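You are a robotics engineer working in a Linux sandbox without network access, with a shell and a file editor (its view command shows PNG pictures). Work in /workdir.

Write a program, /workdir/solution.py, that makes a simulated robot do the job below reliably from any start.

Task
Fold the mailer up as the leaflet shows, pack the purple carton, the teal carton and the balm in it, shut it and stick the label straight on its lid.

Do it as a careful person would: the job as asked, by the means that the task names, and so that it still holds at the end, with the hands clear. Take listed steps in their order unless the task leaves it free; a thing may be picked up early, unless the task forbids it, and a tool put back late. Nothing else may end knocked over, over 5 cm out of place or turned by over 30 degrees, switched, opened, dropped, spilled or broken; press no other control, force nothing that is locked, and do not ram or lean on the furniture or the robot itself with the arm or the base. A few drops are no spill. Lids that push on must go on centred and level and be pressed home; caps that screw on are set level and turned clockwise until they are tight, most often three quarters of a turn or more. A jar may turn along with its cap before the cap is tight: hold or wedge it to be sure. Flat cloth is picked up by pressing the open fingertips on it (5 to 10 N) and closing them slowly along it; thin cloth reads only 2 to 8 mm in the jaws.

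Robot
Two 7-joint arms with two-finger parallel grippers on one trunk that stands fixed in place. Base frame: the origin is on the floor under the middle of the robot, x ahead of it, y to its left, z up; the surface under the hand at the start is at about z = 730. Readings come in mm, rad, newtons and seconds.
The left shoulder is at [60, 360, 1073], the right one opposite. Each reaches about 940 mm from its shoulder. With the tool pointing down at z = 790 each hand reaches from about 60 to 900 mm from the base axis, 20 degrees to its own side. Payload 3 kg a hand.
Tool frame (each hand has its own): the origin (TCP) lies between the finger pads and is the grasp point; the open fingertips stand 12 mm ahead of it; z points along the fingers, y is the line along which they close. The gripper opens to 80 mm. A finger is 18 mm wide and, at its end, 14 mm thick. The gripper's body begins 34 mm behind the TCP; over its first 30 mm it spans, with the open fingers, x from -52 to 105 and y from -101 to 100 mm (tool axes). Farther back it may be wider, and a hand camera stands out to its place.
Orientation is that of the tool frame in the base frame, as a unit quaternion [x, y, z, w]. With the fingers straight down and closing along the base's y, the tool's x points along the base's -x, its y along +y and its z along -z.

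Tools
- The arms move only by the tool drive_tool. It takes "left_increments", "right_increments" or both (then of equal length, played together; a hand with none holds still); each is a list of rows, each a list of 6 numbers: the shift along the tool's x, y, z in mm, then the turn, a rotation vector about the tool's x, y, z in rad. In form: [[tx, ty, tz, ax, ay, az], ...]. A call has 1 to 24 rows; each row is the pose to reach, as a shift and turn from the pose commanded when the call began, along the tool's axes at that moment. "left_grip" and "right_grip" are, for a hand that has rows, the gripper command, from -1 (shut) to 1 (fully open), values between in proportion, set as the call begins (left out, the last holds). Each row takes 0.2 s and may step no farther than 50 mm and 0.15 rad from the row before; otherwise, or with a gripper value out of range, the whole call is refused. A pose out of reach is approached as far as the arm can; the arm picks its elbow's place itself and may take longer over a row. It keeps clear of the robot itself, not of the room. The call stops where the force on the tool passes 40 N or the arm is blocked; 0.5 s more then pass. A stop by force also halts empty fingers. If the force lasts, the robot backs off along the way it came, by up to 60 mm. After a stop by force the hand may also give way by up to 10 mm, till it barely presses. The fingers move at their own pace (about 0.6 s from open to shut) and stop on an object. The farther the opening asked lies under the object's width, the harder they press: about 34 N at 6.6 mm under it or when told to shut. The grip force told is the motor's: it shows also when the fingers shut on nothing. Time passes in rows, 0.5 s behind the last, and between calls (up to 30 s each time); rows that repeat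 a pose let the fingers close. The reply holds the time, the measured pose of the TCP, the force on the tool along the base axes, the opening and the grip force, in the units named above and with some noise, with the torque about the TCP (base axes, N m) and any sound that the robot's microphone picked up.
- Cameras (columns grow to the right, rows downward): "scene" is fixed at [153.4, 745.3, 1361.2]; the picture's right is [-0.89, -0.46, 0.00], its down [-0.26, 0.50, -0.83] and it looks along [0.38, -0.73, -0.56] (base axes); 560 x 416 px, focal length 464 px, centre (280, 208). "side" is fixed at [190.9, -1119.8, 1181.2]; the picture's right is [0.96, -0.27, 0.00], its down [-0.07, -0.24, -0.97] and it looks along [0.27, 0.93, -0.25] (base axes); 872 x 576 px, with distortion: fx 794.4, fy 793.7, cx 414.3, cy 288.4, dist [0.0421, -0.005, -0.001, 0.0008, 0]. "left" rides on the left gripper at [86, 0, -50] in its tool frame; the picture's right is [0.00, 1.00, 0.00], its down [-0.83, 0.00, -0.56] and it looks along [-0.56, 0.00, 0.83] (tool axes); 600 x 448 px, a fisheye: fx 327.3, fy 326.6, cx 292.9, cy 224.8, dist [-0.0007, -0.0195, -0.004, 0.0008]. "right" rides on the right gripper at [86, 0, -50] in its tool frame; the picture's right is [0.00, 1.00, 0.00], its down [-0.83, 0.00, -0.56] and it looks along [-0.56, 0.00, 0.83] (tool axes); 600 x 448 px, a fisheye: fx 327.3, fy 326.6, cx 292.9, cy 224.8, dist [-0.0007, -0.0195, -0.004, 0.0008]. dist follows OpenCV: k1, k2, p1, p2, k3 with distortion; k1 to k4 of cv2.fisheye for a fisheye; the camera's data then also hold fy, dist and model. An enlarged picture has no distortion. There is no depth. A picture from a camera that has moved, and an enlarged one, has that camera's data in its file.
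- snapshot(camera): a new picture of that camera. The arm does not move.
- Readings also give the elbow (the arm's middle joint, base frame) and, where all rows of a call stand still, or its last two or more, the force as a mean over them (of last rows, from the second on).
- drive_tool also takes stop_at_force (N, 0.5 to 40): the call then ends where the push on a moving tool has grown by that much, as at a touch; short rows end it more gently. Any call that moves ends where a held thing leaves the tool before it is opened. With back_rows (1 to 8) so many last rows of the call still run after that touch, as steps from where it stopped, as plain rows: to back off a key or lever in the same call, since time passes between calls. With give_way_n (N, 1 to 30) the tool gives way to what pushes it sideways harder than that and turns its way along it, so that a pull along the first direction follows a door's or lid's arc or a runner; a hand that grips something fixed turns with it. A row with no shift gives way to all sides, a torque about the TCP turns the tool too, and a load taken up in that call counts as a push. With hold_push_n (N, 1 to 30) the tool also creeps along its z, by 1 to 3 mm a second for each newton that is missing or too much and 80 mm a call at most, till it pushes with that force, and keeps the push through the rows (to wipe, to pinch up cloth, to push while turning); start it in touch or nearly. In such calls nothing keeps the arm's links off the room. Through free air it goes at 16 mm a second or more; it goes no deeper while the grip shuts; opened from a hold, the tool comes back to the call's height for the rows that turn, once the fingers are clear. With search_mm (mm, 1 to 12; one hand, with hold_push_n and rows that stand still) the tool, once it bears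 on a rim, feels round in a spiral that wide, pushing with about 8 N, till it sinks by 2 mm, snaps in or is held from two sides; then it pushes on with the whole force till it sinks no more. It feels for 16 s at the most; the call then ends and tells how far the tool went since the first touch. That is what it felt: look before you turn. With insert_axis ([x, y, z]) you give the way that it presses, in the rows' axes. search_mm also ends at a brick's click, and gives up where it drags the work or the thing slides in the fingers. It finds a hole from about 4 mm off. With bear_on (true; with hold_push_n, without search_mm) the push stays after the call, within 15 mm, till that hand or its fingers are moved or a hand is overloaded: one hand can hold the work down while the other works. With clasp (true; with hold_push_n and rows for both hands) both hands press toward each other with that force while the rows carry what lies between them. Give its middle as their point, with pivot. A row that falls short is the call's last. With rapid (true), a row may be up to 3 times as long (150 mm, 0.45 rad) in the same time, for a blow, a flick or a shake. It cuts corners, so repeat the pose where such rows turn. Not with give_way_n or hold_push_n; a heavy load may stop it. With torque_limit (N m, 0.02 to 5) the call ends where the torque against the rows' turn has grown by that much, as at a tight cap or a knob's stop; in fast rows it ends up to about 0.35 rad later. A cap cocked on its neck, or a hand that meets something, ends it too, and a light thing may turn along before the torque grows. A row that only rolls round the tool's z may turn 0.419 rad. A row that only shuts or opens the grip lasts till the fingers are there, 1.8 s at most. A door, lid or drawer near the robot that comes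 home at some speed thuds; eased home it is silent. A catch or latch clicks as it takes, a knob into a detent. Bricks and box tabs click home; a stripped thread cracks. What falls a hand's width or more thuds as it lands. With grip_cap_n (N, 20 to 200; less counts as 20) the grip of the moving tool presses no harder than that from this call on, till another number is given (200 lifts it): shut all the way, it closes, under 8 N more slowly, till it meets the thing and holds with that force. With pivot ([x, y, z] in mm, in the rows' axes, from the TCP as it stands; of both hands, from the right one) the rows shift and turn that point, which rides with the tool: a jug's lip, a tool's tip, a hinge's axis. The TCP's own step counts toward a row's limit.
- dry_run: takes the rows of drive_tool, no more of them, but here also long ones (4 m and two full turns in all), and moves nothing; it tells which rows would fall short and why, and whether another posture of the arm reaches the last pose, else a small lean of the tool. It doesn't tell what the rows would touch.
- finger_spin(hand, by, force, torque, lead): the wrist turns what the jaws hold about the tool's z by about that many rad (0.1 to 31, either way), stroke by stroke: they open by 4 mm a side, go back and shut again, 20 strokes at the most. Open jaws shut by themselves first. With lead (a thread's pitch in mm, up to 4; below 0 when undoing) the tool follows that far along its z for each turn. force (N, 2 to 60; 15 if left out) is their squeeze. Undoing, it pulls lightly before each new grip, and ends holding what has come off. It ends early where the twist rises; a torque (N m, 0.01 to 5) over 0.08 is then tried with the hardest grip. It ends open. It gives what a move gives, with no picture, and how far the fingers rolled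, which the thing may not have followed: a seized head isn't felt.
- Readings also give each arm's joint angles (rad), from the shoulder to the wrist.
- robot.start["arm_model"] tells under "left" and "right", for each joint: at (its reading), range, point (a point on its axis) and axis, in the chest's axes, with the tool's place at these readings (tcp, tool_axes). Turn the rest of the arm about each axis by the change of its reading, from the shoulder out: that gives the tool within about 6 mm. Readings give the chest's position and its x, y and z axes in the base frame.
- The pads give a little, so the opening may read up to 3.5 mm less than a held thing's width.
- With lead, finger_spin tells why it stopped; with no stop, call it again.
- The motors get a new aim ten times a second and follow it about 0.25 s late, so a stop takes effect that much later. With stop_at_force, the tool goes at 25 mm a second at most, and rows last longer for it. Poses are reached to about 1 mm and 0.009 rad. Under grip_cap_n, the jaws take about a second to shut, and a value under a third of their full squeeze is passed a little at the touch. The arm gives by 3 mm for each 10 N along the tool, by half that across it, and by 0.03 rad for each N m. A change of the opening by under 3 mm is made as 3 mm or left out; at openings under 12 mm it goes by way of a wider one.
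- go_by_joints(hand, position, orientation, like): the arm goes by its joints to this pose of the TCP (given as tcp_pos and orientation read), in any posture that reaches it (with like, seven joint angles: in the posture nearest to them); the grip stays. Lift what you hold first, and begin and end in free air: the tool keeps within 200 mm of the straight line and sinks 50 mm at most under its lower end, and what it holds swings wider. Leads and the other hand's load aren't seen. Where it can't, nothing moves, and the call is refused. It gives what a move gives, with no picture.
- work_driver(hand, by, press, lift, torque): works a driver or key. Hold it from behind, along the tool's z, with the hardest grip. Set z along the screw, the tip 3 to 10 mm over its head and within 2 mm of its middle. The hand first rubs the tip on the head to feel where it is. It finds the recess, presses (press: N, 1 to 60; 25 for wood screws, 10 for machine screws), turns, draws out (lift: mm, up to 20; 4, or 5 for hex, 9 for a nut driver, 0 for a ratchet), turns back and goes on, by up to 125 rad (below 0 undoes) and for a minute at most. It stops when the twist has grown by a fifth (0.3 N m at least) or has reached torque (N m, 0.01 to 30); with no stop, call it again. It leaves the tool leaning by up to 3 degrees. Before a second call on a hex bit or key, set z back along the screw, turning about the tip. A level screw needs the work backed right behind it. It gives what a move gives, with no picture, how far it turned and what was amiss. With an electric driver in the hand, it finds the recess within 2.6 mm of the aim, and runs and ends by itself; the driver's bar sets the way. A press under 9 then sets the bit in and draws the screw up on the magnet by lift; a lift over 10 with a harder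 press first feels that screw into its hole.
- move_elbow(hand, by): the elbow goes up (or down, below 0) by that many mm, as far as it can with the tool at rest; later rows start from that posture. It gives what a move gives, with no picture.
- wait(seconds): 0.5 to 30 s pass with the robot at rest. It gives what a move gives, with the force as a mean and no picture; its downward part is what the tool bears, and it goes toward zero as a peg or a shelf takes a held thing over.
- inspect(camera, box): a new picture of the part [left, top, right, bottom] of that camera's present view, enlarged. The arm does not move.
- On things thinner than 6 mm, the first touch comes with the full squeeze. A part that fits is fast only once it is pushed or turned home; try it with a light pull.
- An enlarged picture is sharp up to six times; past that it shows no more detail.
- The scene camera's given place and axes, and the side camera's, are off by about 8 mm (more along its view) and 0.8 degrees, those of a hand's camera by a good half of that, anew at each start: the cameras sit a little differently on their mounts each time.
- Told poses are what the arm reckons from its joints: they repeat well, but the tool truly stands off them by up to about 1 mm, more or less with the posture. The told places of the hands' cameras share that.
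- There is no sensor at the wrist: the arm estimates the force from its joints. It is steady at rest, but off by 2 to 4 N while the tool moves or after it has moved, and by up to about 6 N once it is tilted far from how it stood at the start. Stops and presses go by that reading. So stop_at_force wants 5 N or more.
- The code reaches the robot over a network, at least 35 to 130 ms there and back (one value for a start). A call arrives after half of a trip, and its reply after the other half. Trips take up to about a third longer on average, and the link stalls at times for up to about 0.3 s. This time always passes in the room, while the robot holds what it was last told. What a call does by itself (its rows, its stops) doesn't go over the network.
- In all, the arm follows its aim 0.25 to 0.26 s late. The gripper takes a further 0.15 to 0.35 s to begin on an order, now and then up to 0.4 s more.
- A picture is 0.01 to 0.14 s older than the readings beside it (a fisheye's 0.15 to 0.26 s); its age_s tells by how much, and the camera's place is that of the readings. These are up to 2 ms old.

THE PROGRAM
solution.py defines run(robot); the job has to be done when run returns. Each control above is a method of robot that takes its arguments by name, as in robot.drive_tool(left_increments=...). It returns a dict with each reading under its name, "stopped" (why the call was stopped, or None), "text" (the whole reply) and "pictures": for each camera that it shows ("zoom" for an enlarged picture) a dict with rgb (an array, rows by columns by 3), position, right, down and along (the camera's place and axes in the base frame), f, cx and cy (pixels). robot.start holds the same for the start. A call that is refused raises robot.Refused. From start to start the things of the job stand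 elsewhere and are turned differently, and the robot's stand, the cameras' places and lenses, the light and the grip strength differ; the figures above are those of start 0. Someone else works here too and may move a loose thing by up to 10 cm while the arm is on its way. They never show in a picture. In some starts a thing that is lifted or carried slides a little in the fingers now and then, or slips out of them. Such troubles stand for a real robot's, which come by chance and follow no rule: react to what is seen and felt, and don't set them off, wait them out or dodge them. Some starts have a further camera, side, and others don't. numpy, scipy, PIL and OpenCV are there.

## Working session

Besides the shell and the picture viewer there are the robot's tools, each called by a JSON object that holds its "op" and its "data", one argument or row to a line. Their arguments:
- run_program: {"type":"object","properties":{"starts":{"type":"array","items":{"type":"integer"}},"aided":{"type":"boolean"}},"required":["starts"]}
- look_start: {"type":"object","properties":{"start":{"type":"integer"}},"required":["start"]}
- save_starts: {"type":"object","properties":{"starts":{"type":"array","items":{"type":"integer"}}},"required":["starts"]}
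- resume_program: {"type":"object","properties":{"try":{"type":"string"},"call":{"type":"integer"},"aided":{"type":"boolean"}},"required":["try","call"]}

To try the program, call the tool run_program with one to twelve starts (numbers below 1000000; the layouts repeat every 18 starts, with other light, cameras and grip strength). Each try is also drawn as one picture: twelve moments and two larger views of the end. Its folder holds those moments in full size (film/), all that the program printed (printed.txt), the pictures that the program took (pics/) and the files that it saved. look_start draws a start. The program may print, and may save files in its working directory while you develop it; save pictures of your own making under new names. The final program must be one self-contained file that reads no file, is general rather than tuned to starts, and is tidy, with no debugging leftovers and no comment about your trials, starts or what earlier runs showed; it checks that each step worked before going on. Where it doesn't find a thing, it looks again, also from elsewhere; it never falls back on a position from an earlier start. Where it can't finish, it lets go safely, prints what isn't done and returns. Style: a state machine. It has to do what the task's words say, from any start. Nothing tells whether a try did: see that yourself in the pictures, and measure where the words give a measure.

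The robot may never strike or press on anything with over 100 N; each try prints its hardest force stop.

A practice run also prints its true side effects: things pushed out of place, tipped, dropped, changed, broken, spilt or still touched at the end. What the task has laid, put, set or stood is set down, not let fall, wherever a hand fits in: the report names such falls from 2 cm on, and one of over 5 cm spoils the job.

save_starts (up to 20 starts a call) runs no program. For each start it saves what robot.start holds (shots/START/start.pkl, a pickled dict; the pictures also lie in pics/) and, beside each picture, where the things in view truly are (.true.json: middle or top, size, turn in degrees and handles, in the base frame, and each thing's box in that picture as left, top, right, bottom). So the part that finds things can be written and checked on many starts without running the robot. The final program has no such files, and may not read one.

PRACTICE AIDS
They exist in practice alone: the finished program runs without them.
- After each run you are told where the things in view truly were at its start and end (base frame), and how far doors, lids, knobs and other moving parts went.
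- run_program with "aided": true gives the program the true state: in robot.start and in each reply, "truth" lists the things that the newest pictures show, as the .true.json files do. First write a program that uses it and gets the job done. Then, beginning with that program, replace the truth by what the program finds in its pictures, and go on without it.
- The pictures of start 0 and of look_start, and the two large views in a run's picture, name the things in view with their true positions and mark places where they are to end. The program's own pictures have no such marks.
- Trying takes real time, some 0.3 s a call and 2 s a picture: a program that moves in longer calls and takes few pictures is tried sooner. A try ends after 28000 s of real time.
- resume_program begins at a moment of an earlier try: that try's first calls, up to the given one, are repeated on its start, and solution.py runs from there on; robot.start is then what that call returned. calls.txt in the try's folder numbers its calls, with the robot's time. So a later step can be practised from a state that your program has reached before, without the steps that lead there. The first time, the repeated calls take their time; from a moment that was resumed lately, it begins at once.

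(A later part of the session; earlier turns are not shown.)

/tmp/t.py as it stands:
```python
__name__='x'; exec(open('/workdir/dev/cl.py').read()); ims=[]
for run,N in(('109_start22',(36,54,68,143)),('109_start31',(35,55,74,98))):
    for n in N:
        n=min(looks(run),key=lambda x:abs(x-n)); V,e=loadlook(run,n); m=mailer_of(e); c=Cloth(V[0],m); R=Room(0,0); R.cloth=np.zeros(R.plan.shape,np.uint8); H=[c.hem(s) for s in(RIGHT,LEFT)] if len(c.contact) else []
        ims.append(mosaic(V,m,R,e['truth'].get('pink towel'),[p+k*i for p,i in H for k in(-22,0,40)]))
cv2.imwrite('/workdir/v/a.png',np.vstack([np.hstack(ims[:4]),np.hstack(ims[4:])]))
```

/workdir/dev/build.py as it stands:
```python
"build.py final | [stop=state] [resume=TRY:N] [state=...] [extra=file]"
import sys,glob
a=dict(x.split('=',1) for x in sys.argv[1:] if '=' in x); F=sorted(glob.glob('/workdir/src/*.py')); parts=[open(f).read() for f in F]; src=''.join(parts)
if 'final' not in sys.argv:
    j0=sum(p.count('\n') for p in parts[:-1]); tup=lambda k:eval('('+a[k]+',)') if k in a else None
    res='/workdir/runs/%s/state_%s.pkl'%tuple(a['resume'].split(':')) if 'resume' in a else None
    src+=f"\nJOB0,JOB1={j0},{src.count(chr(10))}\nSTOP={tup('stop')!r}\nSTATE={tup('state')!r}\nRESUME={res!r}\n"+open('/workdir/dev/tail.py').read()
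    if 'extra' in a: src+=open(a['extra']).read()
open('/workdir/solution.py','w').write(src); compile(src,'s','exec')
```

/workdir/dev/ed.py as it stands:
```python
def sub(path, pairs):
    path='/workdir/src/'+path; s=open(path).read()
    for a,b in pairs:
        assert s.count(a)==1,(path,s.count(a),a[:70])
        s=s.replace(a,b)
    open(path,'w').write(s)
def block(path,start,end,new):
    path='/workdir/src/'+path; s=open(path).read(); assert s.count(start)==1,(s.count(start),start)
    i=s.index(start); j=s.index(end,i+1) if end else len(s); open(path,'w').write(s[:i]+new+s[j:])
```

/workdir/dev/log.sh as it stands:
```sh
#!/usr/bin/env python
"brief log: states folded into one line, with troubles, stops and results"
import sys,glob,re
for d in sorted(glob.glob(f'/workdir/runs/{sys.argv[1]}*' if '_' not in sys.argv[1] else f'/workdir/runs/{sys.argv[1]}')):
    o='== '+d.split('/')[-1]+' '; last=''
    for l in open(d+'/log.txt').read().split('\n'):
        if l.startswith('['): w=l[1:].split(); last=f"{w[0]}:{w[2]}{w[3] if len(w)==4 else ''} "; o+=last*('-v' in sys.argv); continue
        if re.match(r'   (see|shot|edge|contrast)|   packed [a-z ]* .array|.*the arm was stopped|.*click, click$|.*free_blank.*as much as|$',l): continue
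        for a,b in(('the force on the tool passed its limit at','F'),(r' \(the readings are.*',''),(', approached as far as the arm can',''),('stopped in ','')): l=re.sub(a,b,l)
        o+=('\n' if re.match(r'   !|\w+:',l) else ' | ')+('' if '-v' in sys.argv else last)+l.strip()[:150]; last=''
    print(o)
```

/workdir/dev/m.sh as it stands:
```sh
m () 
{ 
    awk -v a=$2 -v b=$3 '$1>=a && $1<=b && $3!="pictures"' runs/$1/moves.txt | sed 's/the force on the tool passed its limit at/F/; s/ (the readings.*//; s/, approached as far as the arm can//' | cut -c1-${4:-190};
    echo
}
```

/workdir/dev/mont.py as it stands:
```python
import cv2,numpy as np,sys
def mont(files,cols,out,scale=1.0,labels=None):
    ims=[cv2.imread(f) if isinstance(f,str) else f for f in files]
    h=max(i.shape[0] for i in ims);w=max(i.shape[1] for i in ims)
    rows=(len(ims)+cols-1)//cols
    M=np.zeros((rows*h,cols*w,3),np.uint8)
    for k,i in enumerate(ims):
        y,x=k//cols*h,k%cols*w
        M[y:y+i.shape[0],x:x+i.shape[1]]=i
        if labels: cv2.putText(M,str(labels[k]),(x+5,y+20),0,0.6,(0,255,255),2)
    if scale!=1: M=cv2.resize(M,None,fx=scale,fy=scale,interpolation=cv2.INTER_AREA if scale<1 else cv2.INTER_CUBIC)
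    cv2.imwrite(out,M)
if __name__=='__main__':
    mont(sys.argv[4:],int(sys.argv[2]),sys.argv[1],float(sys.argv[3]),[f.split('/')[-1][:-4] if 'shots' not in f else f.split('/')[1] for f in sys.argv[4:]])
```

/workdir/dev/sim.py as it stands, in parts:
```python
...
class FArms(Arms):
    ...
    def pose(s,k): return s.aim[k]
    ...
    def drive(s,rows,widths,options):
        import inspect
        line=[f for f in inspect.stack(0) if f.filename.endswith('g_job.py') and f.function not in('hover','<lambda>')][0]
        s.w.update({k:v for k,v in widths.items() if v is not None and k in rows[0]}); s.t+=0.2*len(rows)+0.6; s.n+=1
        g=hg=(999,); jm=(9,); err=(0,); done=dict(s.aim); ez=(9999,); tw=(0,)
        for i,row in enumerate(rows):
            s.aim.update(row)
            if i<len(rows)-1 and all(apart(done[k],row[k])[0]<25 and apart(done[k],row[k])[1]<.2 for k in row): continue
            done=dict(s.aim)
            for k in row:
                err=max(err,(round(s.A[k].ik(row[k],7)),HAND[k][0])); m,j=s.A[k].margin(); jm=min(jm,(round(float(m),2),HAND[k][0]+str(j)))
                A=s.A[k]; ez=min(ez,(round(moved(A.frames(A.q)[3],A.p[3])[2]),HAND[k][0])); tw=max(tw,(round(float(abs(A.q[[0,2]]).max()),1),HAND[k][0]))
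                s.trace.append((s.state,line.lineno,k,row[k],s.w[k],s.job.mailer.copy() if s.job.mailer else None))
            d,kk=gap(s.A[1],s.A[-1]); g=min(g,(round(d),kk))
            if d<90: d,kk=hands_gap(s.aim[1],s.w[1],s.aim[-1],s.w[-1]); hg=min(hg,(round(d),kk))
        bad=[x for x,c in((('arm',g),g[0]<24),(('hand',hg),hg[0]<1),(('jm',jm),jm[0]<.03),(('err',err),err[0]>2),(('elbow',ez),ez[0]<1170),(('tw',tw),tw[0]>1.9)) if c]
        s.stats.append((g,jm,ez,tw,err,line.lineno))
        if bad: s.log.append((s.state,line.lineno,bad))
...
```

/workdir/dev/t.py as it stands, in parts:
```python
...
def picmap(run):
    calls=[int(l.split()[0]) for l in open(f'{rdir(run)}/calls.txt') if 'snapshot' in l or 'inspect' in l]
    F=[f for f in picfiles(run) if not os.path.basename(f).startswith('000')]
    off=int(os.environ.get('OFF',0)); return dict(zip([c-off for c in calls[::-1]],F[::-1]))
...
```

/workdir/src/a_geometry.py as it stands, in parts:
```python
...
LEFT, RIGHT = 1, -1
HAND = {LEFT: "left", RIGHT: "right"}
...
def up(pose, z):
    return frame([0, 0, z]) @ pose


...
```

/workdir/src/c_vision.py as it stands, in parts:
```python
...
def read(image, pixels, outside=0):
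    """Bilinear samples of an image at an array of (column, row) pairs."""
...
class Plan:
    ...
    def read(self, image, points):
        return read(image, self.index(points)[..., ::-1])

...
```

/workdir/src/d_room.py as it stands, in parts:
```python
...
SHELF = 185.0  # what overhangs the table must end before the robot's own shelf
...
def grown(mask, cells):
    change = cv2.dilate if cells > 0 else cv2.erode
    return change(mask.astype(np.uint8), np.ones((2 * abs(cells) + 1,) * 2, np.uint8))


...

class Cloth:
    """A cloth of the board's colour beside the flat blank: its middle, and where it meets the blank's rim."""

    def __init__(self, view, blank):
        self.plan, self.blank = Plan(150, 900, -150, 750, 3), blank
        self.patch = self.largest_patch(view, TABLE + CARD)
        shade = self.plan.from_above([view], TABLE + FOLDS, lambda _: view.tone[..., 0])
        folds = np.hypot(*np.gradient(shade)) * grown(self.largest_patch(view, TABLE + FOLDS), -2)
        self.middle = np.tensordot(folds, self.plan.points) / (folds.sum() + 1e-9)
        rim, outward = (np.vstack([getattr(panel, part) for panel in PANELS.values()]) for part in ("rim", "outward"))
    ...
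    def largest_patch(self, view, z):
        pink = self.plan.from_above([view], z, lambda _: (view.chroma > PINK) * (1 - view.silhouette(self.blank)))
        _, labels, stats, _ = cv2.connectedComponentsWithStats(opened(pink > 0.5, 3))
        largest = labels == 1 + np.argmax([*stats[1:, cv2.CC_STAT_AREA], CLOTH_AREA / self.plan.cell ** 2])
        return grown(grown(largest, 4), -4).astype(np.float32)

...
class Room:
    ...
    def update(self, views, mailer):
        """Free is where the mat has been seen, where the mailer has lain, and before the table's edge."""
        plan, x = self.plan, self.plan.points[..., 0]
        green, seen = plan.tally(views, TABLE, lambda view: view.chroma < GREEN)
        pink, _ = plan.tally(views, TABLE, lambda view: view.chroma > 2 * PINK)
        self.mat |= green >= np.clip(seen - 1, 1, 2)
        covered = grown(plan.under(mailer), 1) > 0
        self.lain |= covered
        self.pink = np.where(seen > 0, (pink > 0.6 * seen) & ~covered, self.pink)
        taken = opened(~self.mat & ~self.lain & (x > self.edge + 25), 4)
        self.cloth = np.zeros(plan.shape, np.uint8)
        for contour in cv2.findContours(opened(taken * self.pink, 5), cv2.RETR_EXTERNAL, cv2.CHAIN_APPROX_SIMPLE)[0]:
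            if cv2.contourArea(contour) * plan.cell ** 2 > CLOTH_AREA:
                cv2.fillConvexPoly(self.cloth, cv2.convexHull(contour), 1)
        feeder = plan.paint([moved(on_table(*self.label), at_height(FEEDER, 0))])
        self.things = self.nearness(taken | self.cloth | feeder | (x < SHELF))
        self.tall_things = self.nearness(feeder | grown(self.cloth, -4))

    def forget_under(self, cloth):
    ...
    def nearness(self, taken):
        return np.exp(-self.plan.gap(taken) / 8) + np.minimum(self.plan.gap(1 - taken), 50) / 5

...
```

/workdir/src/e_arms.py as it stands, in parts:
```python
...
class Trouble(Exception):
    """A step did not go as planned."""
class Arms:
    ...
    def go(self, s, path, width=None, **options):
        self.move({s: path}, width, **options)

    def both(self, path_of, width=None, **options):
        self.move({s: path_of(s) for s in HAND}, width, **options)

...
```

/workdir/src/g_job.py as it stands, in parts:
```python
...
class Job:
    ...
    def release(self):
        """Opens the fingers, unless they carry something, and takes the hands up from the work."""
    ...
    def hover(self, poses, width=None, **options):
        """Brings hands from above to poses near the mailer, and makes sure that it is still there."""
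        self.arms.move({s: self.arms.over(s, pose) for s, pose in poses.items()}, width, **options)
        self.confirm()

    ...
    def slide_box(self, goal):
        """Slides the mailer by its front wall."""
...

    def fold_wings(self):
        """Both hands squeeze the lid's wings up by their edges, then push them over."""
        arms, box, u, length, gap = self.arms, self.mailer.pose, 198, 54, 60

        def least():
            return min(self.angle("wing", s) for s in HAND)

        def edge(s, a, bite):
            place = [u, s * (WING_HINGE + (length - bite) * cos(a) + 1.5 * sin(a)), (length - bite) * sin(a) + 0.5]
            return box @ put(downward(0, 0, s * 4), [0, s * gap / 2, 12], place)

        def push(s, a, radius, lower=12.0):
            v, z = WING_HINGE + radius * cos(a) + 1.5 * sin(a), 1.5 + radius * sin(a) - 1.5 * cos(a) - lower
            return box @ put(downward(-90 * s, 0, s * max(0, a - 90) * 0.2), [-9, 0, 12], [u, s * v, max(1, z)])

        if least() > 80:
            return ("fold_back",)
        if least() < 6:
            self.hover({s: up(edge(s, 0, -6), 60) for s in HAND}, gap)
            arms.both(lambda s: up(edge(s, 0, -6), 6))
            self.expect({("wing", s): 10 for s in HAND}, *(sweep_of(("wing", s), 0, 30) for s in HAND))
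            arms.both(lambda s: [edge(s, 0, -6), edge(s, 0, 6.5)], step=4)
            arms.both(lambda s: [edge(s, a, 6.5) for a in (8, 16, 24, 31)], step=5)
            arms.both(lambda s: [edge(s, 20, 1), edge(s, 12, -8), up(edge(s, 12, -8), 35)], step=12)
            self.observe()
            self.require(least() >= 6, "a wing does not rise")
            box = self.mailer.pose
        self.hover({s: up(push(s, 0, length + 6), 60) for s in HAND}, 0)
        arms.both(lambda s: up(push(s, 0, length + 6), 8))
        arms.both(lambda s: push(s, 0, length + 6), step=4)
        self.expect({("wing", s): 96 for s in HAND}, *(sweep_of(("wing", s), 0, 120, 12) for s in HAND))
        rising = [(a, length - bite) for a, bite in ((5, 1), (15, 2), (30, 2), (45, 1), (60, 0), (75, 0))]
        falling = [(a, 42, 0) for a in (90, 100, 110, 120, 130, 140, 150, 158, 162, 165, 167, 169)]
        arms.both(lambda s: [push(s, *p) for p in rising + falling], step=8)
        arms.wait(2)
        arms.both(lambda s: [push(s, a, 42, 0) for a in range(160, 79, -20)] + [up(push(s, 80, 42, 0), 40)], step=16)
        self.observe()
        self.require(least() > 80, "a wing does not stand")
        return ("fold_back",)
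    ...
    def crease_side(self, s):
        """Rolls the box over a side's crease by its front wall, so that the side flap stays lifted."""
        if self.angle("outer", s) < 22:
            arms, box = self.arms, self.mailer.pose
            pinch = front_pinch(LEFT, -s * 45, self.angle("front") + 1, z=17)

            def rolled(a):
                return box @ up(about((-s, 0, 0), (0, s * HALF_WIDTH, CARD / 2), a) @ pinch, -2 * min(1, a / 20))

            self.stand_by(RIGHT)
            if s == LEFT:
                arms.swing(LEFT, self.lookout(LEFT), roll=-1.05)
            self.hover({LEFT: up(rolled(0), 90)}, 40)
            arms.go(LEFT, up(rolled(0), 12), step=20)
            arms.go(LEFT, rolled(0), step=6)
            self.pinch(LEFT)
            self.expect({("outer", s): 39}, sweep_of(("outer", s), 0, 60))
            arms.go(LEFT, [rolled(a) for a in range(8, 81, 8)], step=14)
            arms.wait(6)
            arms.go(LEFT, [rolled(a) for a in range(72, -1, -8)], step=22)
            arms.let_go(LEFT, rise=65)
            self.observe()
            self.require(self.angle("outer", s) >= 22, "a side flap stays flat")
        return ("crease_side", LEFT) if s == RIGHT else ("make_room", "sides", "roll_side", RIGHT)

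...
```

```bash
cd /workdir && cat src/e_arms.py; . dev/m.sh; m 142_start1074 196 232 220; m 142_start1069 189 230 220
```

```text
# ------------------------------------------------------------------------------------- moving

STIFFNESS = 2.2  # N for each mm that an arm gives
SHOULDER = {s: np.array([60.0, 360.0 * s]) for s in HAND}
ROLLS = (0.25, 0.6, -0.3)  # rolls of the upper arm (rad), the best for keeping the wrists apart first


class Trouble(Exception):
    """A step did not go as planned."""


class Arms:
    """Drives the hands through poses given in the base frame."""

    def __init__(self, robot):
        self.robot, self.last = robot, robot.start
        self.aim = {s: self.pose(s) for s in HAND}
        self.aimed_width = dict.fromkeys(HAND, 80)
        self.carrying = {}  # for each hand that carries something, the pose at which it took it
        self.usual_roll = ROLLS[0]

    def pose(self, s):
        turn = Rotation.from_quat(self.last[HAND[s] + "_orientation"]).as_matrix()
        return frame(self.last[HAND[s] + "_tcp_pos"], turn)

    def width(self, s):
        return self.last[HAND[s] + "_gripper_width"]

    def force(self, s):
        return np.array(self.last[HAND[s] + "_ft_force"])

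    def call(self, tool, **arguments):
        try:
            self.last = getattr(self.robot, tool)(**arguments)
        except self.robot.Refused as refusal:
            raise Trouble(f"{tool} was refused: {refusal}") from None

    def wait(self, seconds):
        self.call("wait", seconds=seconds)

    def rest(self):
        """Lets the hands come to rest in free air, and takes up any offset from their aims."""
        self.wait(0.5)
        for s in HAND:
            distance, angle = apart(self.aim[s], self.pose(s))
            if distance > 1.8 or angle > 0.015:
                self.aim[s] = self.pose(s)

    def rows(self, paths, step, turn):
        """Cuts the hands' paths into equally many short steps."""
        paths = {s: [path] if isinstance(path, np.ndarray) else list(path) for s, path in paths.items()}
        rows, previous = [], {s: self.aim[s] for s in paths}
        for k in range(max(map(len, paths.values()), default=0)):
            goal = {s: path[min(k, len(path) - 1)] for s, path in paths.items()}
            gaps = [apart(previous[s], goal[s]) for s in paths]
            n = max(1, *(math.ceil(max(distance / step, angle / turn)) for distance, angle in gaps))
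            rows += [{s: between(previous[s], goal[s], i / n) for s in paths} for i in range(1, n + 1)]
            previous = goal
        return rows

    def increments(self, s, poses):
        changes = [inv(self.aim[s]) @ pose for pose in poses]
        return {HAND[s] + "_increments": [[*map(float, c[:3, 3]), *map(float, rotvec(c[:3, :3]))] for c in changes]}

    def reaches(self, s, poses):
        return "fall short" not in self.robot.dry_run(**self.increments(s, poses))["text"]

    def drive(self, rows, widths, options):
        arguments = dict(options)
        for s in rows[0]:
            arguments.update(self.increments(s, [row[s] for row in rows]))
            if widths.get(s) is not None and s not in self.carrying:
                self.aimed_width[s] = widths[s]
                arguments[HAND[s] + "_grip"] = float(np.clip(widths[s] / 40 - 1, -1, 1))
        self.call("drive_tool", **arguments)
        self.aim.update(rows[-1])

    def move(self, paths, width=None, step=40, turn=0.14, retries=2, **options):
        """Runs one pose or a list of poses for each hand named. An overload is tried again slowly."""
        widths = width if isinstance(width, dict) else dict.fromkeys(paths, width)
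        rows = self.rows(paths, step, turn)
        while rows:
            before, batch = dict(self.aim), rows[:24]
            self.drive(batch, widths, options)
            text = self.last["text"]
            if "out of reach" in text:
                self.aim.update({s: self.pose(s) for s in paths if apart(self.aim[s], self.pose(s))[0] > 12})
                raise Trouble("a pose is out of reach")
            if not self.last["stopped"]:
                rows = rows[24:]
                continue
            overload, slip = "force on the tool passed" in text, "left the tool" in text
            bent = slip and not self.carrying and min(map(self.width, paths)) > CARD / 2  # the board only gave way
            if slip:
                self.carrying.clear()
            self.aim.update({s: self.pose(s) for s in (HAND if overload else paths)})
            if "hold_push_n" in options or "stop_at_force" in options:
                return
            row = re.search(r"row (\d+)", text)
            if not (overload or bent) or not retries or not row:
                raise Trouble(f"the arm was stopped: {self.last['stopped']}")
            retries -= 1
            for s in HAND:
                if s not in paths and apart(before[s], self.aim[s])[0] > 2:
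                    self.move({s: before[s]}, step=4, retries=0)
            done = int(row.group(1))
            self.move(batch[done - 1], widths, step=3, turn=0.05, retries=retries if bent else 0, **options)
            rows = rows[done:]

    def go(self, s, path, width=None, **options):
        self.move({s: path}, width, **options)

    def both(self, path_of, width=None, **options):
        self.move({s: path_of(s) for s in HAND}, width, **options)

    def grip(self, s, width, **options):
        self.go(s, self.aim[s], width, **options)

    def press(self, s, touch, depth):
        """Presses the fingertips down, from the pose at which they just touch."""
        inward = unit(SHOULDER[s] - touch[:2, 3])
        self.go(s, up(touch, 6))
        self.go(s, [touch, frame([*(0.3 * depth * inward), -depth]) @ touch], step=3)

    def pull(self, s, path, limit):
        """Follows a path bit by bit, and ends where a force over a limit lasts."""
        for row in self.rows({s: path}, 18, 0.14):
            self.move(row, step=9)
            if np.linalg.norm(self.force(s)) > limit:
                self.wait(1.5)
                if np.linalg.norm(self.force(s)) > limit:
                    return

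    def let_go(self, s, width=30, rise=45):
        self.grip(s, width)
        clear = drawn_back(self.aim[s], 35)
        self.go(s, [clear, up(clear, rise)])

    def over(self, s, pose, height=TABLE + 200):
        """A path to a pose that keeps above the work on its way."""
        start, end = (up(p, max(0, height - p[2, 3])) for p in (self.aim[s], pose))
        middle = between(start, end, 0.5)
        if abs(twist(start) - twist(end)) > 140:
            middle[:3, :3] = downward((twist(start) + twist(end)) / 2)
        return [start, middle, end, pose]

    def swing(self, s, pose, roll=None, forearm=0.0):
        """Goes to a pose by the joints, with the elbow up and the upper arm and the forearm at their rolls (rad)."""
        roll = self.usual_roll if roll is None else roll
        swivel = -s * math.radians(bearing(pose[:2, 3] - SHOULDER[s]))
        goal = {"hand": HAND[s], "position": [*map(float, pose[:3, 3])],
                "orientation": [*map(float, Rotation.from_matrix(pose[:3, :3]).as_quat())],
                "like": [swivel - roll, 0, roll, 2.3, forearm, 0.9, swivel + s * math.radians(twist(pose)) - forearm]}
        try:
            self.call("go_by_joints", **goal)
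        except Trouble:
            self.go(s, self.over(s, pose))
            self.call("go_by_joints", **goal)
        self.aim[s] = pose if apart(pose, self.pose(s))[0] < 5 else self.pose(s)

    def roll(self, s):
        return self.last[HAND[s] + "_joint angles"][2]

    def forearm(self, s):
        return self.last[HAND[s] + "_joint angles"][4]

    def twisted(self, s, limit):
        """Whether the upper arm has crept away from its usual roll."""
        return abs(self.roll(s) - self.usual_roll) > limit

199 333 stand_by 130  R[7 -753 308] F[0 0 1] w79.8
200 336 crease_side 505  L[-62 45 107] F[1 0 2] w39.8
204 340 crease_side 506  L[-63 46 30] F[-1 1 1] w39.8
205 341 crease_side 507  L[-63 45 18] F[0 1 6] w39.8
206 342 crease_side 508  L[-63 45 19] F[0 0 5] w2.8
207 346 crease_side 510  L[-63 -89 146] F[-2 -1 9] w2.8
208 353 crease_side 511 
209 356 crease_side 512  L[-63 45 20] F[-5 -1 8] w2.8
210 357 crease_side 513  L[-63 44 18] F[-1 0 5] w29.8
211 358 crease_side 513  L[-65 46 117] F[0 0 0] w29.8
212 363 withdraw 122  L[39 200 260] F[-1 0 1] w79.9 R[41 -200 260] F[0 0 0] w79.8
216 368 stand_by 130  R[9 -753 308] F[-1 1 1] w79.8
217 371 crease_side 504  L[38 200 261] F[0 1 2] w79.9 q[0.94, -0.33, -0.99, 2.45, -0.36, 0.9, -1.2]
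218 374 crease_side 505  L[-63 -45 107] F[0 0 2] w40.0
222 378 crease_side 506  L[-63 -46 29] F[0 -1 2] w40.0
223 379 crease_side 507  L[-62 -45 18] F[-2 1 6] w40.0
224 380 crease_side 508  L[-62 -45 18] F[-1 -1 4] w2.8
225 385 crease_side 510  L[-62 89 145] F[0 -2 7] w2.8
226 391 crease_side 511 
227 394 crease_side 512  L[-61 -43 45] F[-2 -1 5] w2.9 stopped in row 10 (left hand): F 66 N
228 396 crease_side 512  L[-59 -43 44] F[0 1 4] w2.9 stopped in row 7 (left hand): F 43 N
231 398 release 47  L[-59 -43 44] F[0 1 0] w51.5
232 400 release 51  L[-63 -39 188] F[0 0 1] w51.5

190 334 stand_by 130  R[8 -720 308] F[0 0 -2] w80.1
191 337 crease_side 505  L[-63 44 106] F[0 -1 1] w39.8
195 340 crease_side 506  L[-62 45 29] F[-1 -2 0] w39.8
196 341 crease_side 507  L[-62 45 18] F[-1 1 4] w39.8
197 343 crease_side 508  L[-62 45 18] F[-1 0 2] w2.8
198 348 crease_side 510  L[-63 -89 143] F[2 -2 5] w2.8
199 355 crease_side 511 
200 357 crease_side 512  L[-63 43 29] F[-1 -1 1] w2.8 stopped in row 10 (left hand): F 40 N
201 359 crease_side 512  L[-62 42 28] F[-6 -5 33] w2.8
202 362 crease_side 513  L[-61 42 28] F[0 0 1] w29.7
203 363 crease_side 513  L[-63 44 117] F[1 -1 -1] w29.7
204 368 withdraw 122  L[46 198 260] F[0 -2 1] w80.1 R[36 -200 260] F[0 -1 -2] w80.1
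208 373 stand_by 130  R[9 -720 308] F[0 -1 -1] w80.1
209 375 crease_side 504  L[43 199 260] F[1 0 0] w80.1 q[0.78, -0.33, -0.77, 2.52, -0.29, 0.88, -1.17]
210 379 crease_side 505  L[-63 -46 107] F[0 0 0] w40.0
214 385 withdraw 122  L[43 200 260] F[0 -1 0] w80.1 R[36 -200 260] F[0 -1 -1] w80.1
215 387 withdraw 125  L[43 199 260] F[-1 -2 1] w80.1 q[-0.07, -0.24, 0.07, 2.52, 0.02, 0.85, -1.41]
219 394 confirm 180  L[-62 -45 107] F[0 -1 1] w40.0 R[10 -719 308] F[0 -1 -2] w80.1
220 396 crease_side 506  L[-62 -45 29] F[1 -1 0] w40.0
221 396 crease_side 507  L[-63 -45 18] F[0 0 4] w40.0
222 398 crease_side 508  L[-63 -45 18] F[0 0 4] w2.8
223 403 crease_side 510  L[-62 89 146] F[2 -4 2] w2.8 q[-2.05, 1.61, 1.0, 2.79, -0.63, 0.68, -1.62]
224 409 crease_side 511 
225 412 crease_side 512  L[-62 -42 20] F[1 1 1] w2.8 stopped in row 10 (left hand): F 40 N
226 413 crease_side 512  L[-62 -45 20] F[3 4 10] w2.8
227 415 crease_side 513  L[-62 -45 20] F[3 0 1] w29.7
228 416 crease_side 513  L[-64 -45 117] F[1 -2 -1] w29.7
229 421 withdraw 122  L[44 199 259] F[1 0 0] w80.1 R[37 -200 260] F[1 -1 -1] w80.1
230 423 withdraw 125  L[43 200 260] F[1 0 -1] w80.1 q[-0.05, -0.24, 0.05, 2.52, 0.02, 0.85, -1.41]
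```

```bash
cd /workdir && grep -h "^   !" runs/1[12][0-9]_start*/log.txt runs/142*/log.txt | grep -o "[a-z_]* [0-9]* stopped in row [0-9]* ([a-z]* hand): the force on the tool [a-z]* [0-9]* N" | awk '{print $1,$6,$7,$(NF-1)}' | sort | uniq -c | sort -k2,2 -k5,5n | head -50
```

```text
(no output)
```

```bash
cd /workdir && sed -n '/crease_side 1/,/roll_side/p' runs/142_start1074/log.txt | cut -c1-220; python - <<'EOF'
exec(open('/workdir/dev/t.py').read())
P=picmap('142_start1074')
a=cv2.imread(P[229])[120:360,130:450]; b=cv2.imread(P[230]) if 230 in P else a*0
b=b[250:550,250:650]
ims=[cv2.resize(a,(800,600),interpolation=2),cv2.resize(b,(800,600),interpolation=2)]+[cv2.resize(cv2.imread(P[n]),(800,600)) for n in (220,)]
mont(ims,3,'v/a.png',0.8,['229','230','220'])
EOF
grep -h "crease_side.*force on the tool" runs/1[0-9][0-9]_start*/moves.txt /dev/null | cut -c1-170; grep -l "crease_side.*force on the tool" runs/1[0-9][0-9]_start*/moves.txt; grep -l "crease_side" runs/1[0-9][0-9]_start*/moves.txt | wc -l
```

```text
[215 364s/530] crease_side 1
   ! 227 crease_side 512 stopped in row 10 (left hand): the force on the tool passed its limit at 66 N (the readings are from after the stop); the commanded pose is now the measured one
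   ! 228 crease_side 512 stopped in row 7 (left hand): the force on the tool passed its limit at 43 N (the readings are from after the stop); the commanded pose is now the measured one
   shot 230
crease_side: the arm was stopped: stopped in row 7 (left hand): the force on the tool passed its limit at 43 N (the readings are from after the stop); the commanded pose is now the measured one
   see 237 [479.9 188.6 -0.1] s0.97 d0.5 err[-1.1 -0.4 -0.1] lo=29/30
[237 407s/608] crease_side 1
[237 407s/608] make_room sides roll_side -1
250 418 crease_side 470  L[-62 -45 18] F[0 0 0] w39.8 stopped in row 2 (left hand): the force on the tool passed its limit at 40 N (the readings are from after the stop);
228 379 crease_side 470  L[-62 -46 18] F[-2 0 2] w39.7 stopped in row 2 (left hand): the force on the tool passed its limit at 40 N (the readings are from after the stop)
207 355 crease_side 470  L[-62 45 18] F[-1 1 2] w39.9 stopped in row 2 (left hand): the force on the tool passed its limit at 40 N (the readings are from after the stop);
264 454 crease_side 475  L[-58 -42 43] F[1 0 1] w2.9 stopped in row 10 (left hand): the force on the tool passed its limit at 48 N (the readings are from after the stop);
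272 434 crease_side 478  L[-64 46 18] F[0 1 4] w39.6 stopped in row 2 (left hand): the force on the tool passed its limit at 40 N (the readings are from after the stop); 
211 345 crease_side 478  L[-62 45 19] F[0 -3 -1] w40.0 stopped in row 2 (left hand): the force on the tool passed its limit at 40 N (the readings are from after the stop)
236 396 crease_side 478  L[-62 -44 19] F[-1 -2 -2] w40.0 stopped in row 2 (left hand): the force on the tool passed its limit at 40 N (the readings are from after the sto
210 359 crease_side 502  L[-62 45 18] F[-2 -1 2] w39.6 stopped in row 2 (left hand): the force on the tool passed its limit at 40 N (the readings are from after the stop)
200 357 crease_side 512  L[-63 43 29] F[-1 -1 1] w2.8 stopped in row 10 (left hand): the force on the tool passed its limit at 40 N (the readings are from after the stop)
225 412 crease_side 512  L[-62 -42 20] F[1 1 1] w2.8 stopped in row 10 (left hand): the force on the tool passed its limit at 40 N (the readings are from after the stop);
227 394 crease_side 512  L[-61 -43 45] F[-2 -1 5] w2.9 stopped in row 10 (left hand): the force on the tool passed its limit at 66 N (the readings are from after the stop
228 396 crease_side 512  L[-59 -43 44] F[0 1 4] w2.9 stopped in row 7 (left hand): the force on the tool passed its limit at 43 N (the readings are from after the stop); 
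runs/119_start163/moves.txt
runs/119_start164/moves.txt
runs/119_start169/moves.txt
runs/119_start176/moves.txt
runs/120_start165/moves.txt
runs/120_start168/moves.txt
runs/127_start269/moves.txt
runs/142_start1069/moves.txt
runs/142_start1074/moves.txt
57
```

View /workdir/v/a.png

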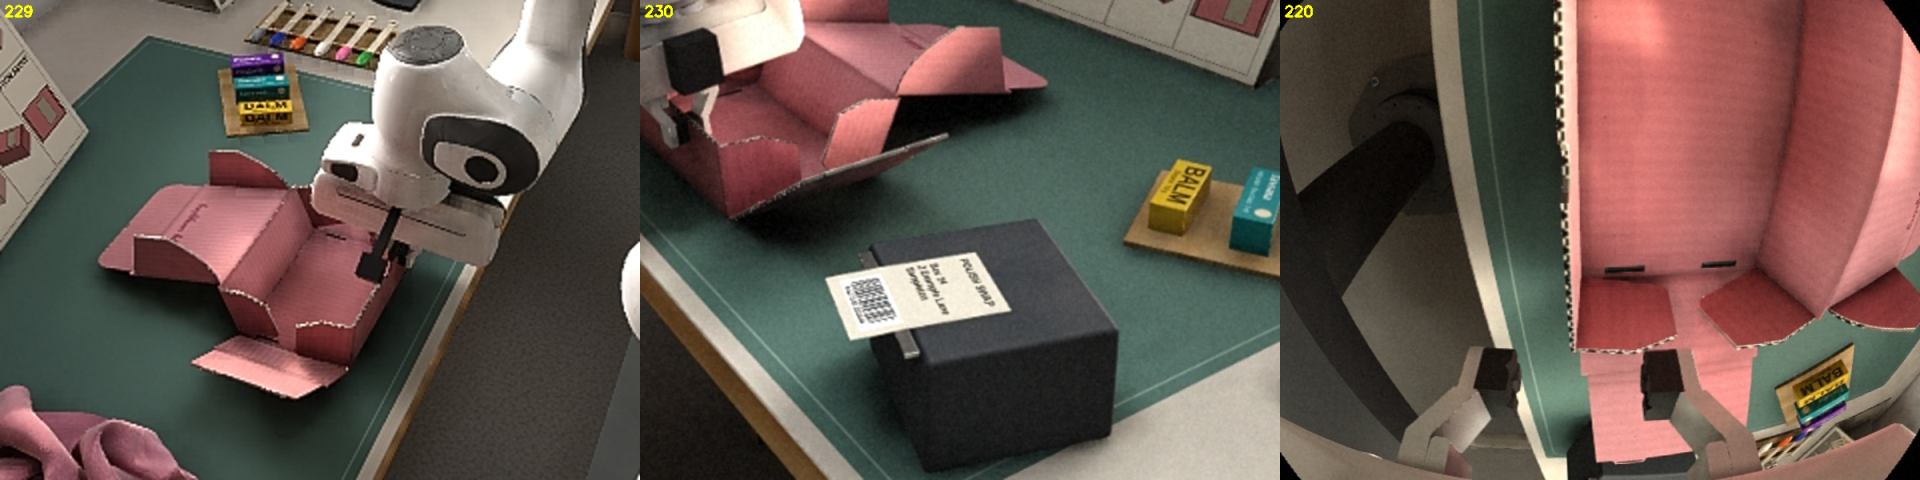

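```bash
cd /workdir && python - <<'EOF'
exec(open('/workdir/dev/ed.py').read())
sub('g_job.py',[
("""            arms.go(LEFT, [rolled(a) for a in range(72, -1, -8)], step=22)
""","""            arms.go(LEFT, [rolled(a) for a in range(72, 23, -8)], step=22)
            arms.go(LEFT, [rolled(a) for a in (16, 8, 0)], step=10, stop_at_force=20)
"""),
("""    def fold_wings(self):
""","""    def reach_down(self, pose_of, width):
        \"\"\"Lowers both hands to the table beside the mailer; it is slid away from a thing that a finger meets.\"\"\"
        arms = self.arms
        self.hover({s: up(pose_of(s), 60) for s in HAND}, width)
        arms.both(lambda s: up(pose_of(s), 7))
        arms.both(pose_of, step=4)
        for s in HAND:
            if arms.pose(s)[2, 3] > pose_of(s)[2, 3] + 3:
                self.release()
                self.slide_box(self.mailer.place - (0, 14 * s, 0))
                raise Trouble("a finger has no room beside the mailer")

    def fold_wings(self):
"""),
("""            self.hover({s: up(edge(s, 0, -6), 60) for s in HAND}, gap)
            arms.both(lambda s: up(edge(s, 0, -6), 6))
""","""            self.reach_down(lambda s: edge(s, 0, -6), gap)
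"""),
("""            arms.both(lambda s: [edge(s, 0, -6), edge(s, 0, 6.5)], step=4)
""","""            arms.both(lambda s: edge(s, 0, 6.5), step=4)
"""),
("""        self.hover({s: up(push(s, 0, length + 6), 60) for s in HAND}, 0)
        arms.both(lambda s: up(push(s, 0, length + 6), 8))
        arms.both(lambda s: push(s, 0, length + 6), step=4)
""","""        self.reach_down(lambda s: push(s, 0, length + 6), 0)
"""),
])
sub('d_room.py',[
("""        self.things = self.nearness(taken | self.cloth | feeder | (x < SHELF))
        self.tall_things = self.nearness(feeder | grown(self.cloth, -4))
""","""        nooks = closed(taken > grown(self.cloth, 3), 7)
        self.things = self.nearness(taken | nooks | self.cloth | feeder | (x < SHELF))
        self.tall_things = self.nearness(feeder | grown(self.cloth, -6))
"""),
("""class Cloth:
""","""def closed(mask, cells):
    return grown(grown(mask, cells), -cells)


class Cloth:
"""),
("grown(grown(largest, 4), -4).astype","closed(largest, 4).astype"),
])
EOF
grep -h "fold_wings 4\(09\|01\)" runs/142*/moves.txt | awk '{print $4,$5,$6,$7,$8,$9,$10,$12,$13,$14,$15,$16,$17}' | sort | head -50; . dev/m.sh; m 142_start142 60 95 200; python dev/build.py resume=142_start1075:213 && timeout 900 python dev/sim.py 13 | tail -3
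```

```text
401 L[198 109 3] F[-1 10 3] R[200 -107 8] F[-2 -5 10]
401 L[198 109 4] F[1 7 2] R[199 -110 3] F[-4 -12 3]
401 L[198 110 3] F[-1 10 4] R[198 -109 3] F[-3 -10 0]
401 L[198 110 3] F[-2 12 2] R[199 -110 3] F[0 -14 2]
401 L[198 110 3] F[-2 13 2] R[199 -110 4] F[0 -12 3]
401 L[198 110 3] F[0 13 3] R[199 -110 3] F[-3 -11 3]
401 L[198 110 3] F[2 13 2] R[200 -109 8] F[-4 -12 12]
401 L[198 110 4] F[-1 11 4] R[199 -109 3] F[1 -11 1]
401 L[198 110 4] F[0 10 3] R[199 -110 3] F[-2 -10 2]
401 L[198 111 3] F[3 12 2] R[199 -109 3] F[-3 -10 5]
401 L[199 110 3] F[-1 12 1] R[199 -110 3] F[-1 -13 4]
401 L[199 110 3] F[0 12 2] R[200 -111 3] F[0 -12 3]
401 L[199 110 4] F[0 11 4] R[199 -110 3] F[-3 -12 4]
401 L[199 111 3] F[1 15 4] R[199 -109 3] F[-2 -10 3]
401 L[199 111 3] F[2 14 1] R[200 -109 8] F[-3 -11 12]
409 L[197 156 1] F[2 2 2] R[198 -155 6] F[-5 -3 10]
409 L[198 155 1] F[-1 -1 2] R[198 -156 1] F[-1 -1 1]
409 L[198 155 1] F[0 -1 2] R[198 -156 1] F[-1 -1 -2]
409 L[198 156 1] F[-1 0 2] R[198 -156 1] F[0 0 0]
409 L[198 156 1] F[-1 2 -1] R[198 -155 1] F[0 0 1]
409 L[198 156 1] F[0 0 3] R[198 -156 1] F[1 -1 2]
409 L[198 156 1] F[0 1 1] R[198 -156 1] F[-1 0 -2]
409 L[198 156 1] F[1 0 1] R[198 -156 1] F[0 1 3]
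409 L[198 156 1] F[2 -1 0] R[198 -156 1] F[0 0 1]
409 L[198 156 1] F[2 -2 -1] R[198 -156 1] F[-1 1 2]
409 L[198 156 2] F[0 1 0] R[198 -156 1] F[0 0 2]
409 L[198 156 2] F[1 3 2] R[198 -156 6] F[-6 -3 11]
409 L[198 156 2] F[2 1 5] R[198 -156 6] F[-6 -4 12]
409 L[198 157 1] F[-1 0 -1] R[198 -156 1] F[0 0 -1]
61 85 fold_wings 398  L[198 117 63] F[0 0 1] w60.1 R[198 -117 63] F[0 0 0] w60.1
65 87 fold_wings 399  L[198 117 9] F[-1 0 0] w60.1 R[198 -116 8] F[-1 -1 2] w60.1
66 89 fold_wings 401  L[199 110 3] F[-1 12 1] w61.9 R[199 -110 3] F[-1 -13 4] w62.2
67 91 fold_wings 402  L[198 104 29] F[-1 11 3] w61.9 R[199 -104 26] F[0 -13 3] w62.2
68 94 fold_wings 403  L[198 118 51] F[0 1 -1] w60.1 R[198 -117 50] F[0 -1 0] w60.1
69 97 withdraw 122  L[39 200 260] F[0 0 0] w79.9 R[40 -200 260] F[1 -1 0] w79.9
75 100 withdraw 122  L[40 200 260] F[0 0 0] w79.9 R[39 -200 260] F[0 -1 0] w79.9
79 104 fold_wings 407  L[198 155 62] F[0 0 0] w0.0 R[199 -156 62] F[0 -1 0] w0.0
83 106 fold_wings 408  L[197 155 9] F[-1 0 2] w0.0 R[198 -156 9] F[1 0 1] w0.0
84 108 fold_wings 409  L[198 155 1] F[-1 -1 2] w0.0 R[198 -156 1] F[-1 -1 1] w0.0
85 113 fold_wings 413  L[198 55 10] F[1 0 3] w0.0 R[198 -55 9] F[0 0 3] w0.0
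86 115 fold_wings 414 
87 117 fold_wings 415  L[198 105 82] F[-1 0 0] w0.0 R[198 -105 83] F[-1 0 -1] w0.0
88 120 withdraw 122  L[41 199 260] F[0 2 2] w79.9 R[40 -200 260] F[-1 -1 0] w79.9
92 127 carry_lid 443  L[150 87 100] F[-1 -1 2] w40.0 R[34 -42 107] F[-1 -1 0] w79.9

   lay_label 877 jm(0.02,l5)
   lay_label 880 elbow(1169,r)
   lay_label 122 jm(0.0,l6) err(220,l) tw(2.3,l)
```

{"op": "resume_program", "data": {
  "try": "142_start1075",
  "call": 213,
  "aided": true
}}

```text
start 1075: the program ran to its end; ended at 1109 s after 484 calls; force stops 1, the hardest at 40 N; side effects: none; picture: runs/143_start1075/film.png
truly, at the start (base frame, mm): mailer middle [452.0, 232.0, 732.0], turned -106.0 degrees; purple carton middle [698.0, -30.0, 749.0], turned -73.0 degrees; mailer inside top [455.0, 231.0, 733.0], turned -106.0 degrees; teal carton middle [643.0, -45.0, 749.0], turned -75.0 degrees; balm middle [589.0, -60.0, 747.0], turned -78.0 degrees; label middle [372.0, -163.0, 805.0], turned -82.0 degrees; swatch stick middle [608.0, -318.0, 748.0], turned 90.0 degrees; swatch stick middle [574.0, -318.0, 748.0], turned 89.0 degrees; mailer left back ear middle [574.0, 324.0, 732.0], turned to -0.0 degrees (shut 90.0, open 0.0); swatch stick middle [642.0, -318.0, 748.0], turned 91.0 degrees; swatch stick middle [679.0, -318.0, 748.0], turned 89.0 degrees; mailer left lid wing middle [660.0, 287.0, 732.0], turned to -0.0 degrees (shut 90.0, open 0.0); mailer left wall top middle [497.0, 390.0, 733.0], turned to 1.3 degrees (shut 90.0, open 0.0); mailer left outer wall middle [488.0, 357.0, 732.0], turned to 1.0 degrees (shut 90.0, open 0.0); swatch stick middle [713.0, -318.0, 748.0], turned 90.0 degrees; label feeder middle [410.0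, -158.0, 767.0], turned -82.0 degrees
truly, at the end (base frame, mm): label middle [459.0, 127.0, 794.0], turned -91.0 degrees; mailer left wall top middle [457.0, 239.0, 795.0], turned to 81.4 degrees (shut 90.0, open 0.0); mailer right wall top middle [454.0, 48.0, 795.0], turned to 80.8 degrees (shut 90.0, open 0.0); mailer left lid wing middle [458.0, 230.0, 769.0], turned to 89.9 degrees (shut 90.0, open 0.0); mailer left outer wall middle [458.0, 242.0, 763.0], turned to 89.6 degrees (shut 90.0, open 0.0); mailer left inner wall middle [457.0, 235.0, 765.0], turned to 97.9 degrees (shut 90.0, open 0.0); mailer right outer wall middle [454.0, 45.0, 763.0], turned to 89.6 degrees (shut 90.0, open 0.0); mailer right lid wing middle [455.0, 58.0, 769.0], turned to 94.7 degrees (shut 90.0, open 0.0); mailer right inner wall middle [455.0, 52.0, 765.0], turned to 98.5 degrees (shut 90.0, open 0.0); label feeder middle [410.0, -158.0, 767.0], turned -82.0 degrees; mailer lid middle [457.0, 143.0, 792.0], turned to 91.5 degrees (shut 90.0, open 0.0); goods board middle [644.0, -52.0, 733.0], turned -76.0 degrees; pink towel middle [573.0, 501.0, 748.0], its own corners [[690.0, 523.0, 733.0], [532.0, 548.0, 732.0], [509.0, 532.0, 762.0], [550.0, 320.0, 754.0]], 30% lying open; mailer back wall middle [517.0, 142.0, 763.0], turned to 90.7 degrees (shut 90.0, open 0.0); mailer front wall middle [394.0, 144.0, 763.0], turned to 89.5 degrees (shut 90.0, open 0.0); swatch stick middle [574.0, -318.0, 748.0], turned 89.0 degrees
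truly, parts that move: mailer left back ear turns from 90 (shut) to 0 (open) degrees: -0 at the start, -8.8 to 140.3 on the way, 89.6 at the end; mailer left lid wing turns from 90 (shut) to 0 (open) degrees: -0 at the start, -0 to 171.1 on the way, 89.9 at the end; mailer left wall top turns from 90 (shut) to 0 (open) degrees: 1.3 at the start, -1 to 98.7 on the way, 81.4 at the end; mailer left outer wall turns from 90 (shut) to 0 (open) degrees: 1 at the start, -0.2 to 90.4 on the way, 89.6 at the end; mailer front wall turns from 90 (shut) to 0 (open) degrees: -0 at the start, -0 to 146.9 on the way, 89.5 at the end; mailer left front ear turns from 90 (shut) to 0 (open) degrees: -0 at the start, -12.5 to 137.3 on the way, 89.5 at the end; mailer right inner wall turns from 90 (shut) to 0 (open) degrees: -0 at the start, -0 to 110.4 on the way, 98.5 at the end; mailer right front ear turns from 90 (shut) to 0 (open) degrees: 0.1 at the start, -27.9 to 138.4 on the way, 89.5 at the end
```

```bash
cd /workdir; head -30 runs/143_start1075/log.txt | cut -c1-200; python dev/log.sh 143; . dev/m.sh; m 143_start1075 214 262 160; grep "crease_side 52[0-9]" runs/143_start1075/moves.txt | cut -c1-200
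```

```text
[213 292s/789] fold_wings
   see 235 [454.5 169.6 0.6] s0.90 d0.3 err[-0.5 -0.4 -0.4] lfe=-1/-12
   shot 237
fold_wings: a finger has no room beside the mailer
   see 241 [454.5 169.7 0.6] s0.89 d0.3 err[-0.5 -0.3 -0.4] lfe=-2/-12
[241 323s/827] fold_wings
   see 255 [454.3 169.1 0.6] s0.93 d0.3 err[0.3 -0.9 -0.4] lw=9 rw=8
   see 277 [453.8 183.1 0.6] s0.93 d0.3 err[-0.2 -0.9 -0.4]
   shot 279
fold_wings: a finger has no room beside the mailer
   see 285 [453.5 183.2 0.6] s0.94 d0.3 err[-0.5 -0.8 -0.4]
[285 377s/901] fold_wings
   see 298 [453.8 182.8 0.4] s0.92 d0.3 err[-0.2 -0.2 0.4] lw=94 rw=93
[298 399s/937] fold_back
   see 317 [450.3 182.7 0.1] s0.91 d0.3 err[0.3 -0.3 0.1] B=21 L=-29
   see 336 [447.6 181.5 0.4] s0.95 d0.3 err[-0.4 -0.5 0.4] B=72 L=-89
[336 469s/1092] make_room sides fold_ears -1
[336 469s/1092] fold_ears -1
   see 367 [447.0 181.4 0.9] s0.96 d0.3 err[0.0 -0.6 -0.1] rfe=79/81 rbe=78/82
[367 531s/1230] fold_ears 1
   see 398 [446.7 180.7 0.9] s0.94 d0.3 err[-0.3 -0.3 -0.1] lfe=80/80 lbe=78/82
[398 598s/1382] crease_side -1
   ! 405 crease_side 516 stopped in row 2 (left hand): the force on the tool passed its limit at 40 N (the readings are from after the stop); the commanded pose is now the measured one
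   see 417 [447.0 180.1 0.9] s0.93 d0.4 err[-0.0 -0.9 -0.1] ro=40/39
[417 636s/1458] crease_side 1
   see 437 [447.2 182.5 1.2] s0.94 d0.5 err[0.2 -0.5 0.2] lo=39/38
[437 679s/1542] make_room sides roll_side -1
[437 679s/1542] roll_side -1
   ! 461 seat 597 heard: click, click
   see 471 [443.0 181.6 1.4] s0.92 d0.4 err[-0.0 -1.4 0.4] ro=90/90 rt=85/81 ri=95/99
== 143_start1075 
213:fold_wings fold_wings: a finger has no room beside the mailer
241:fold_wings fold_wings: a finger has no room beside the mailer
398:crease_side-1 ! 405 crease_side 516 row 2 (left hand): F 40 N | 675:press_label stuck True [3.0 -18.0] 0.0 | 691:check stuck True [3.0 -18.0] 0.0 | label [3.0 -15.9 64.0] turn 0.10755953467833024 2 [792.0, 796.0] | towel [] [[573.0, 501.0, 748.0]] | END [697 1108s/2333]
214 297 reach_down 383  L[198 118 61] F[1 1 2] w59.8 R[198 -117 63] F[0 -1 1] w59.5
218 299 reach_down 384  L[198 118 9] F[0 3 0] w59.8 R[198 -116 10] F[-1 1 1] w59.5
219 300 reach_down 385  L[198 118 3] F[2 1 5] w59.8 R[198 -116 9] F[-2 -1 11] w59.5
220 302 release 47  R[198 -116 9] F[-1 0 0] w67.5
221 303 release 47  L[198 117 4] F[1 -1 4] w67.5
222 306 release 51  L[198 121 188] F[0 2 2] w67.9 R[198 -121 189] F[-1 0 1] w67.5
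223 309 slide_box 371  L[41 234 260] F[0 2 1] w67.9 R[-66 -31 110] F[-2 -1 1] w43.4
227 312 slide_box 372  R[-65 -32 40] F[-1 -1 0] w43.4
228 314 slide_box 373  R[-66 -32 40] F[-1 -2 0] w2.8
229 315 slide_box 374  R[-65 -18 40] F[-2 0 1] w2.8
230 316 slide_box 376  R[-66 -32 40] F[-2 0 0] w29.7
231 317 slide_box 376  R[-69 -32 119] F[-1 -1 0] w29.7
232 319 withdraw 122  L[41 200 259] F[1 2 1] w79.8 R[38 -199 261] F[0 0 0] w80.1
238 322 withdraw 122  L[42 200 260] F[1 0 0] w79.8 R[38 -199 261] F[0 -1 1] w80.1
242 328 reach_down 383  L[198 117 62] F[0 0 0] w59.8 R[198 -117 63] F[-1 0 0] w59.8
246 331 reach_down 384  L[196 118 9] F[2 0 3] w59.8 R[198 -117 10] F[-1 -1 -1] w59.8
247 332 reach_down 385  L[197 118 4] F[-1 2 6] w59.8 R[198 -117 3] F[0 0 1] w59.8
248 334 fold_wings 412  L[197 111 3] F[0 12 4] w61.2 R[199 -110 3] F[-2 -11 4] w61.2
249 336 fold_wings 413  L[197 105 28] F[-1 12 2] w61.2 R[200 -104 27] F[-2 -11 3] w61.2
250 337 fold_wings 414  L[196 118 50] F[0 2 1] w59.8 R[198 -118 50] F[-1 0 0] w59.8
251 341 withdraw 122  L[41 201 260] F[1 0 0] w79.8 R[38 -200 260] F[0 0 0] w80.1
252 343 withdraw 125  L[42 200 260] F[0 3 1] w79.8 q[-0.11, -0.25, 0.08, 2.54, 0.03, 0.85, -1.44]
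256 348 reach_down 383  L[198 156 61] F[1 2 1] w0.0 R[198 -156 61] F[0 1 0] w0.0
260 351 reach_down 384  L[198 156 9] F[1 1 2] w0.0 R[198 -156 7] F[0 -1 0] w0.0
261 352 reach_down 385  L[198 156 2] F[1 2 1] w0.0 R[198 -156 6] F[-4 -3 11] w0.0
262 354 release 47  R[198 -156 6] F[-1 -1 1] w51.4

409 622 crease_side 520 
410 624 crease_side 521  L[-63 27 72] F[-1 2 2] w2.8
411 628 crease_side 522  L[-62 45 19] F[1 -1 9] w2.8
412 629 crease_side 523  L[-62 45 19] F[-1 0 1] w29.7
413 630 crease_side 523  L[-64 46 117] F[0 0 -1] w29.7
428 664 crease_side 520 
429 666 crease_side 521  L[-63 -26 72] F[2 1 2] w2.8
430 669 crease_side 522  L[-62 -46 21] F[-2 3 10] w2.8
431 670 crease_side 523  L[-62 -47 21] F[1 1 0] w29.7
432 672 crease_side 523  L[-65 -45 117] F[2 0 1] w29.7
```

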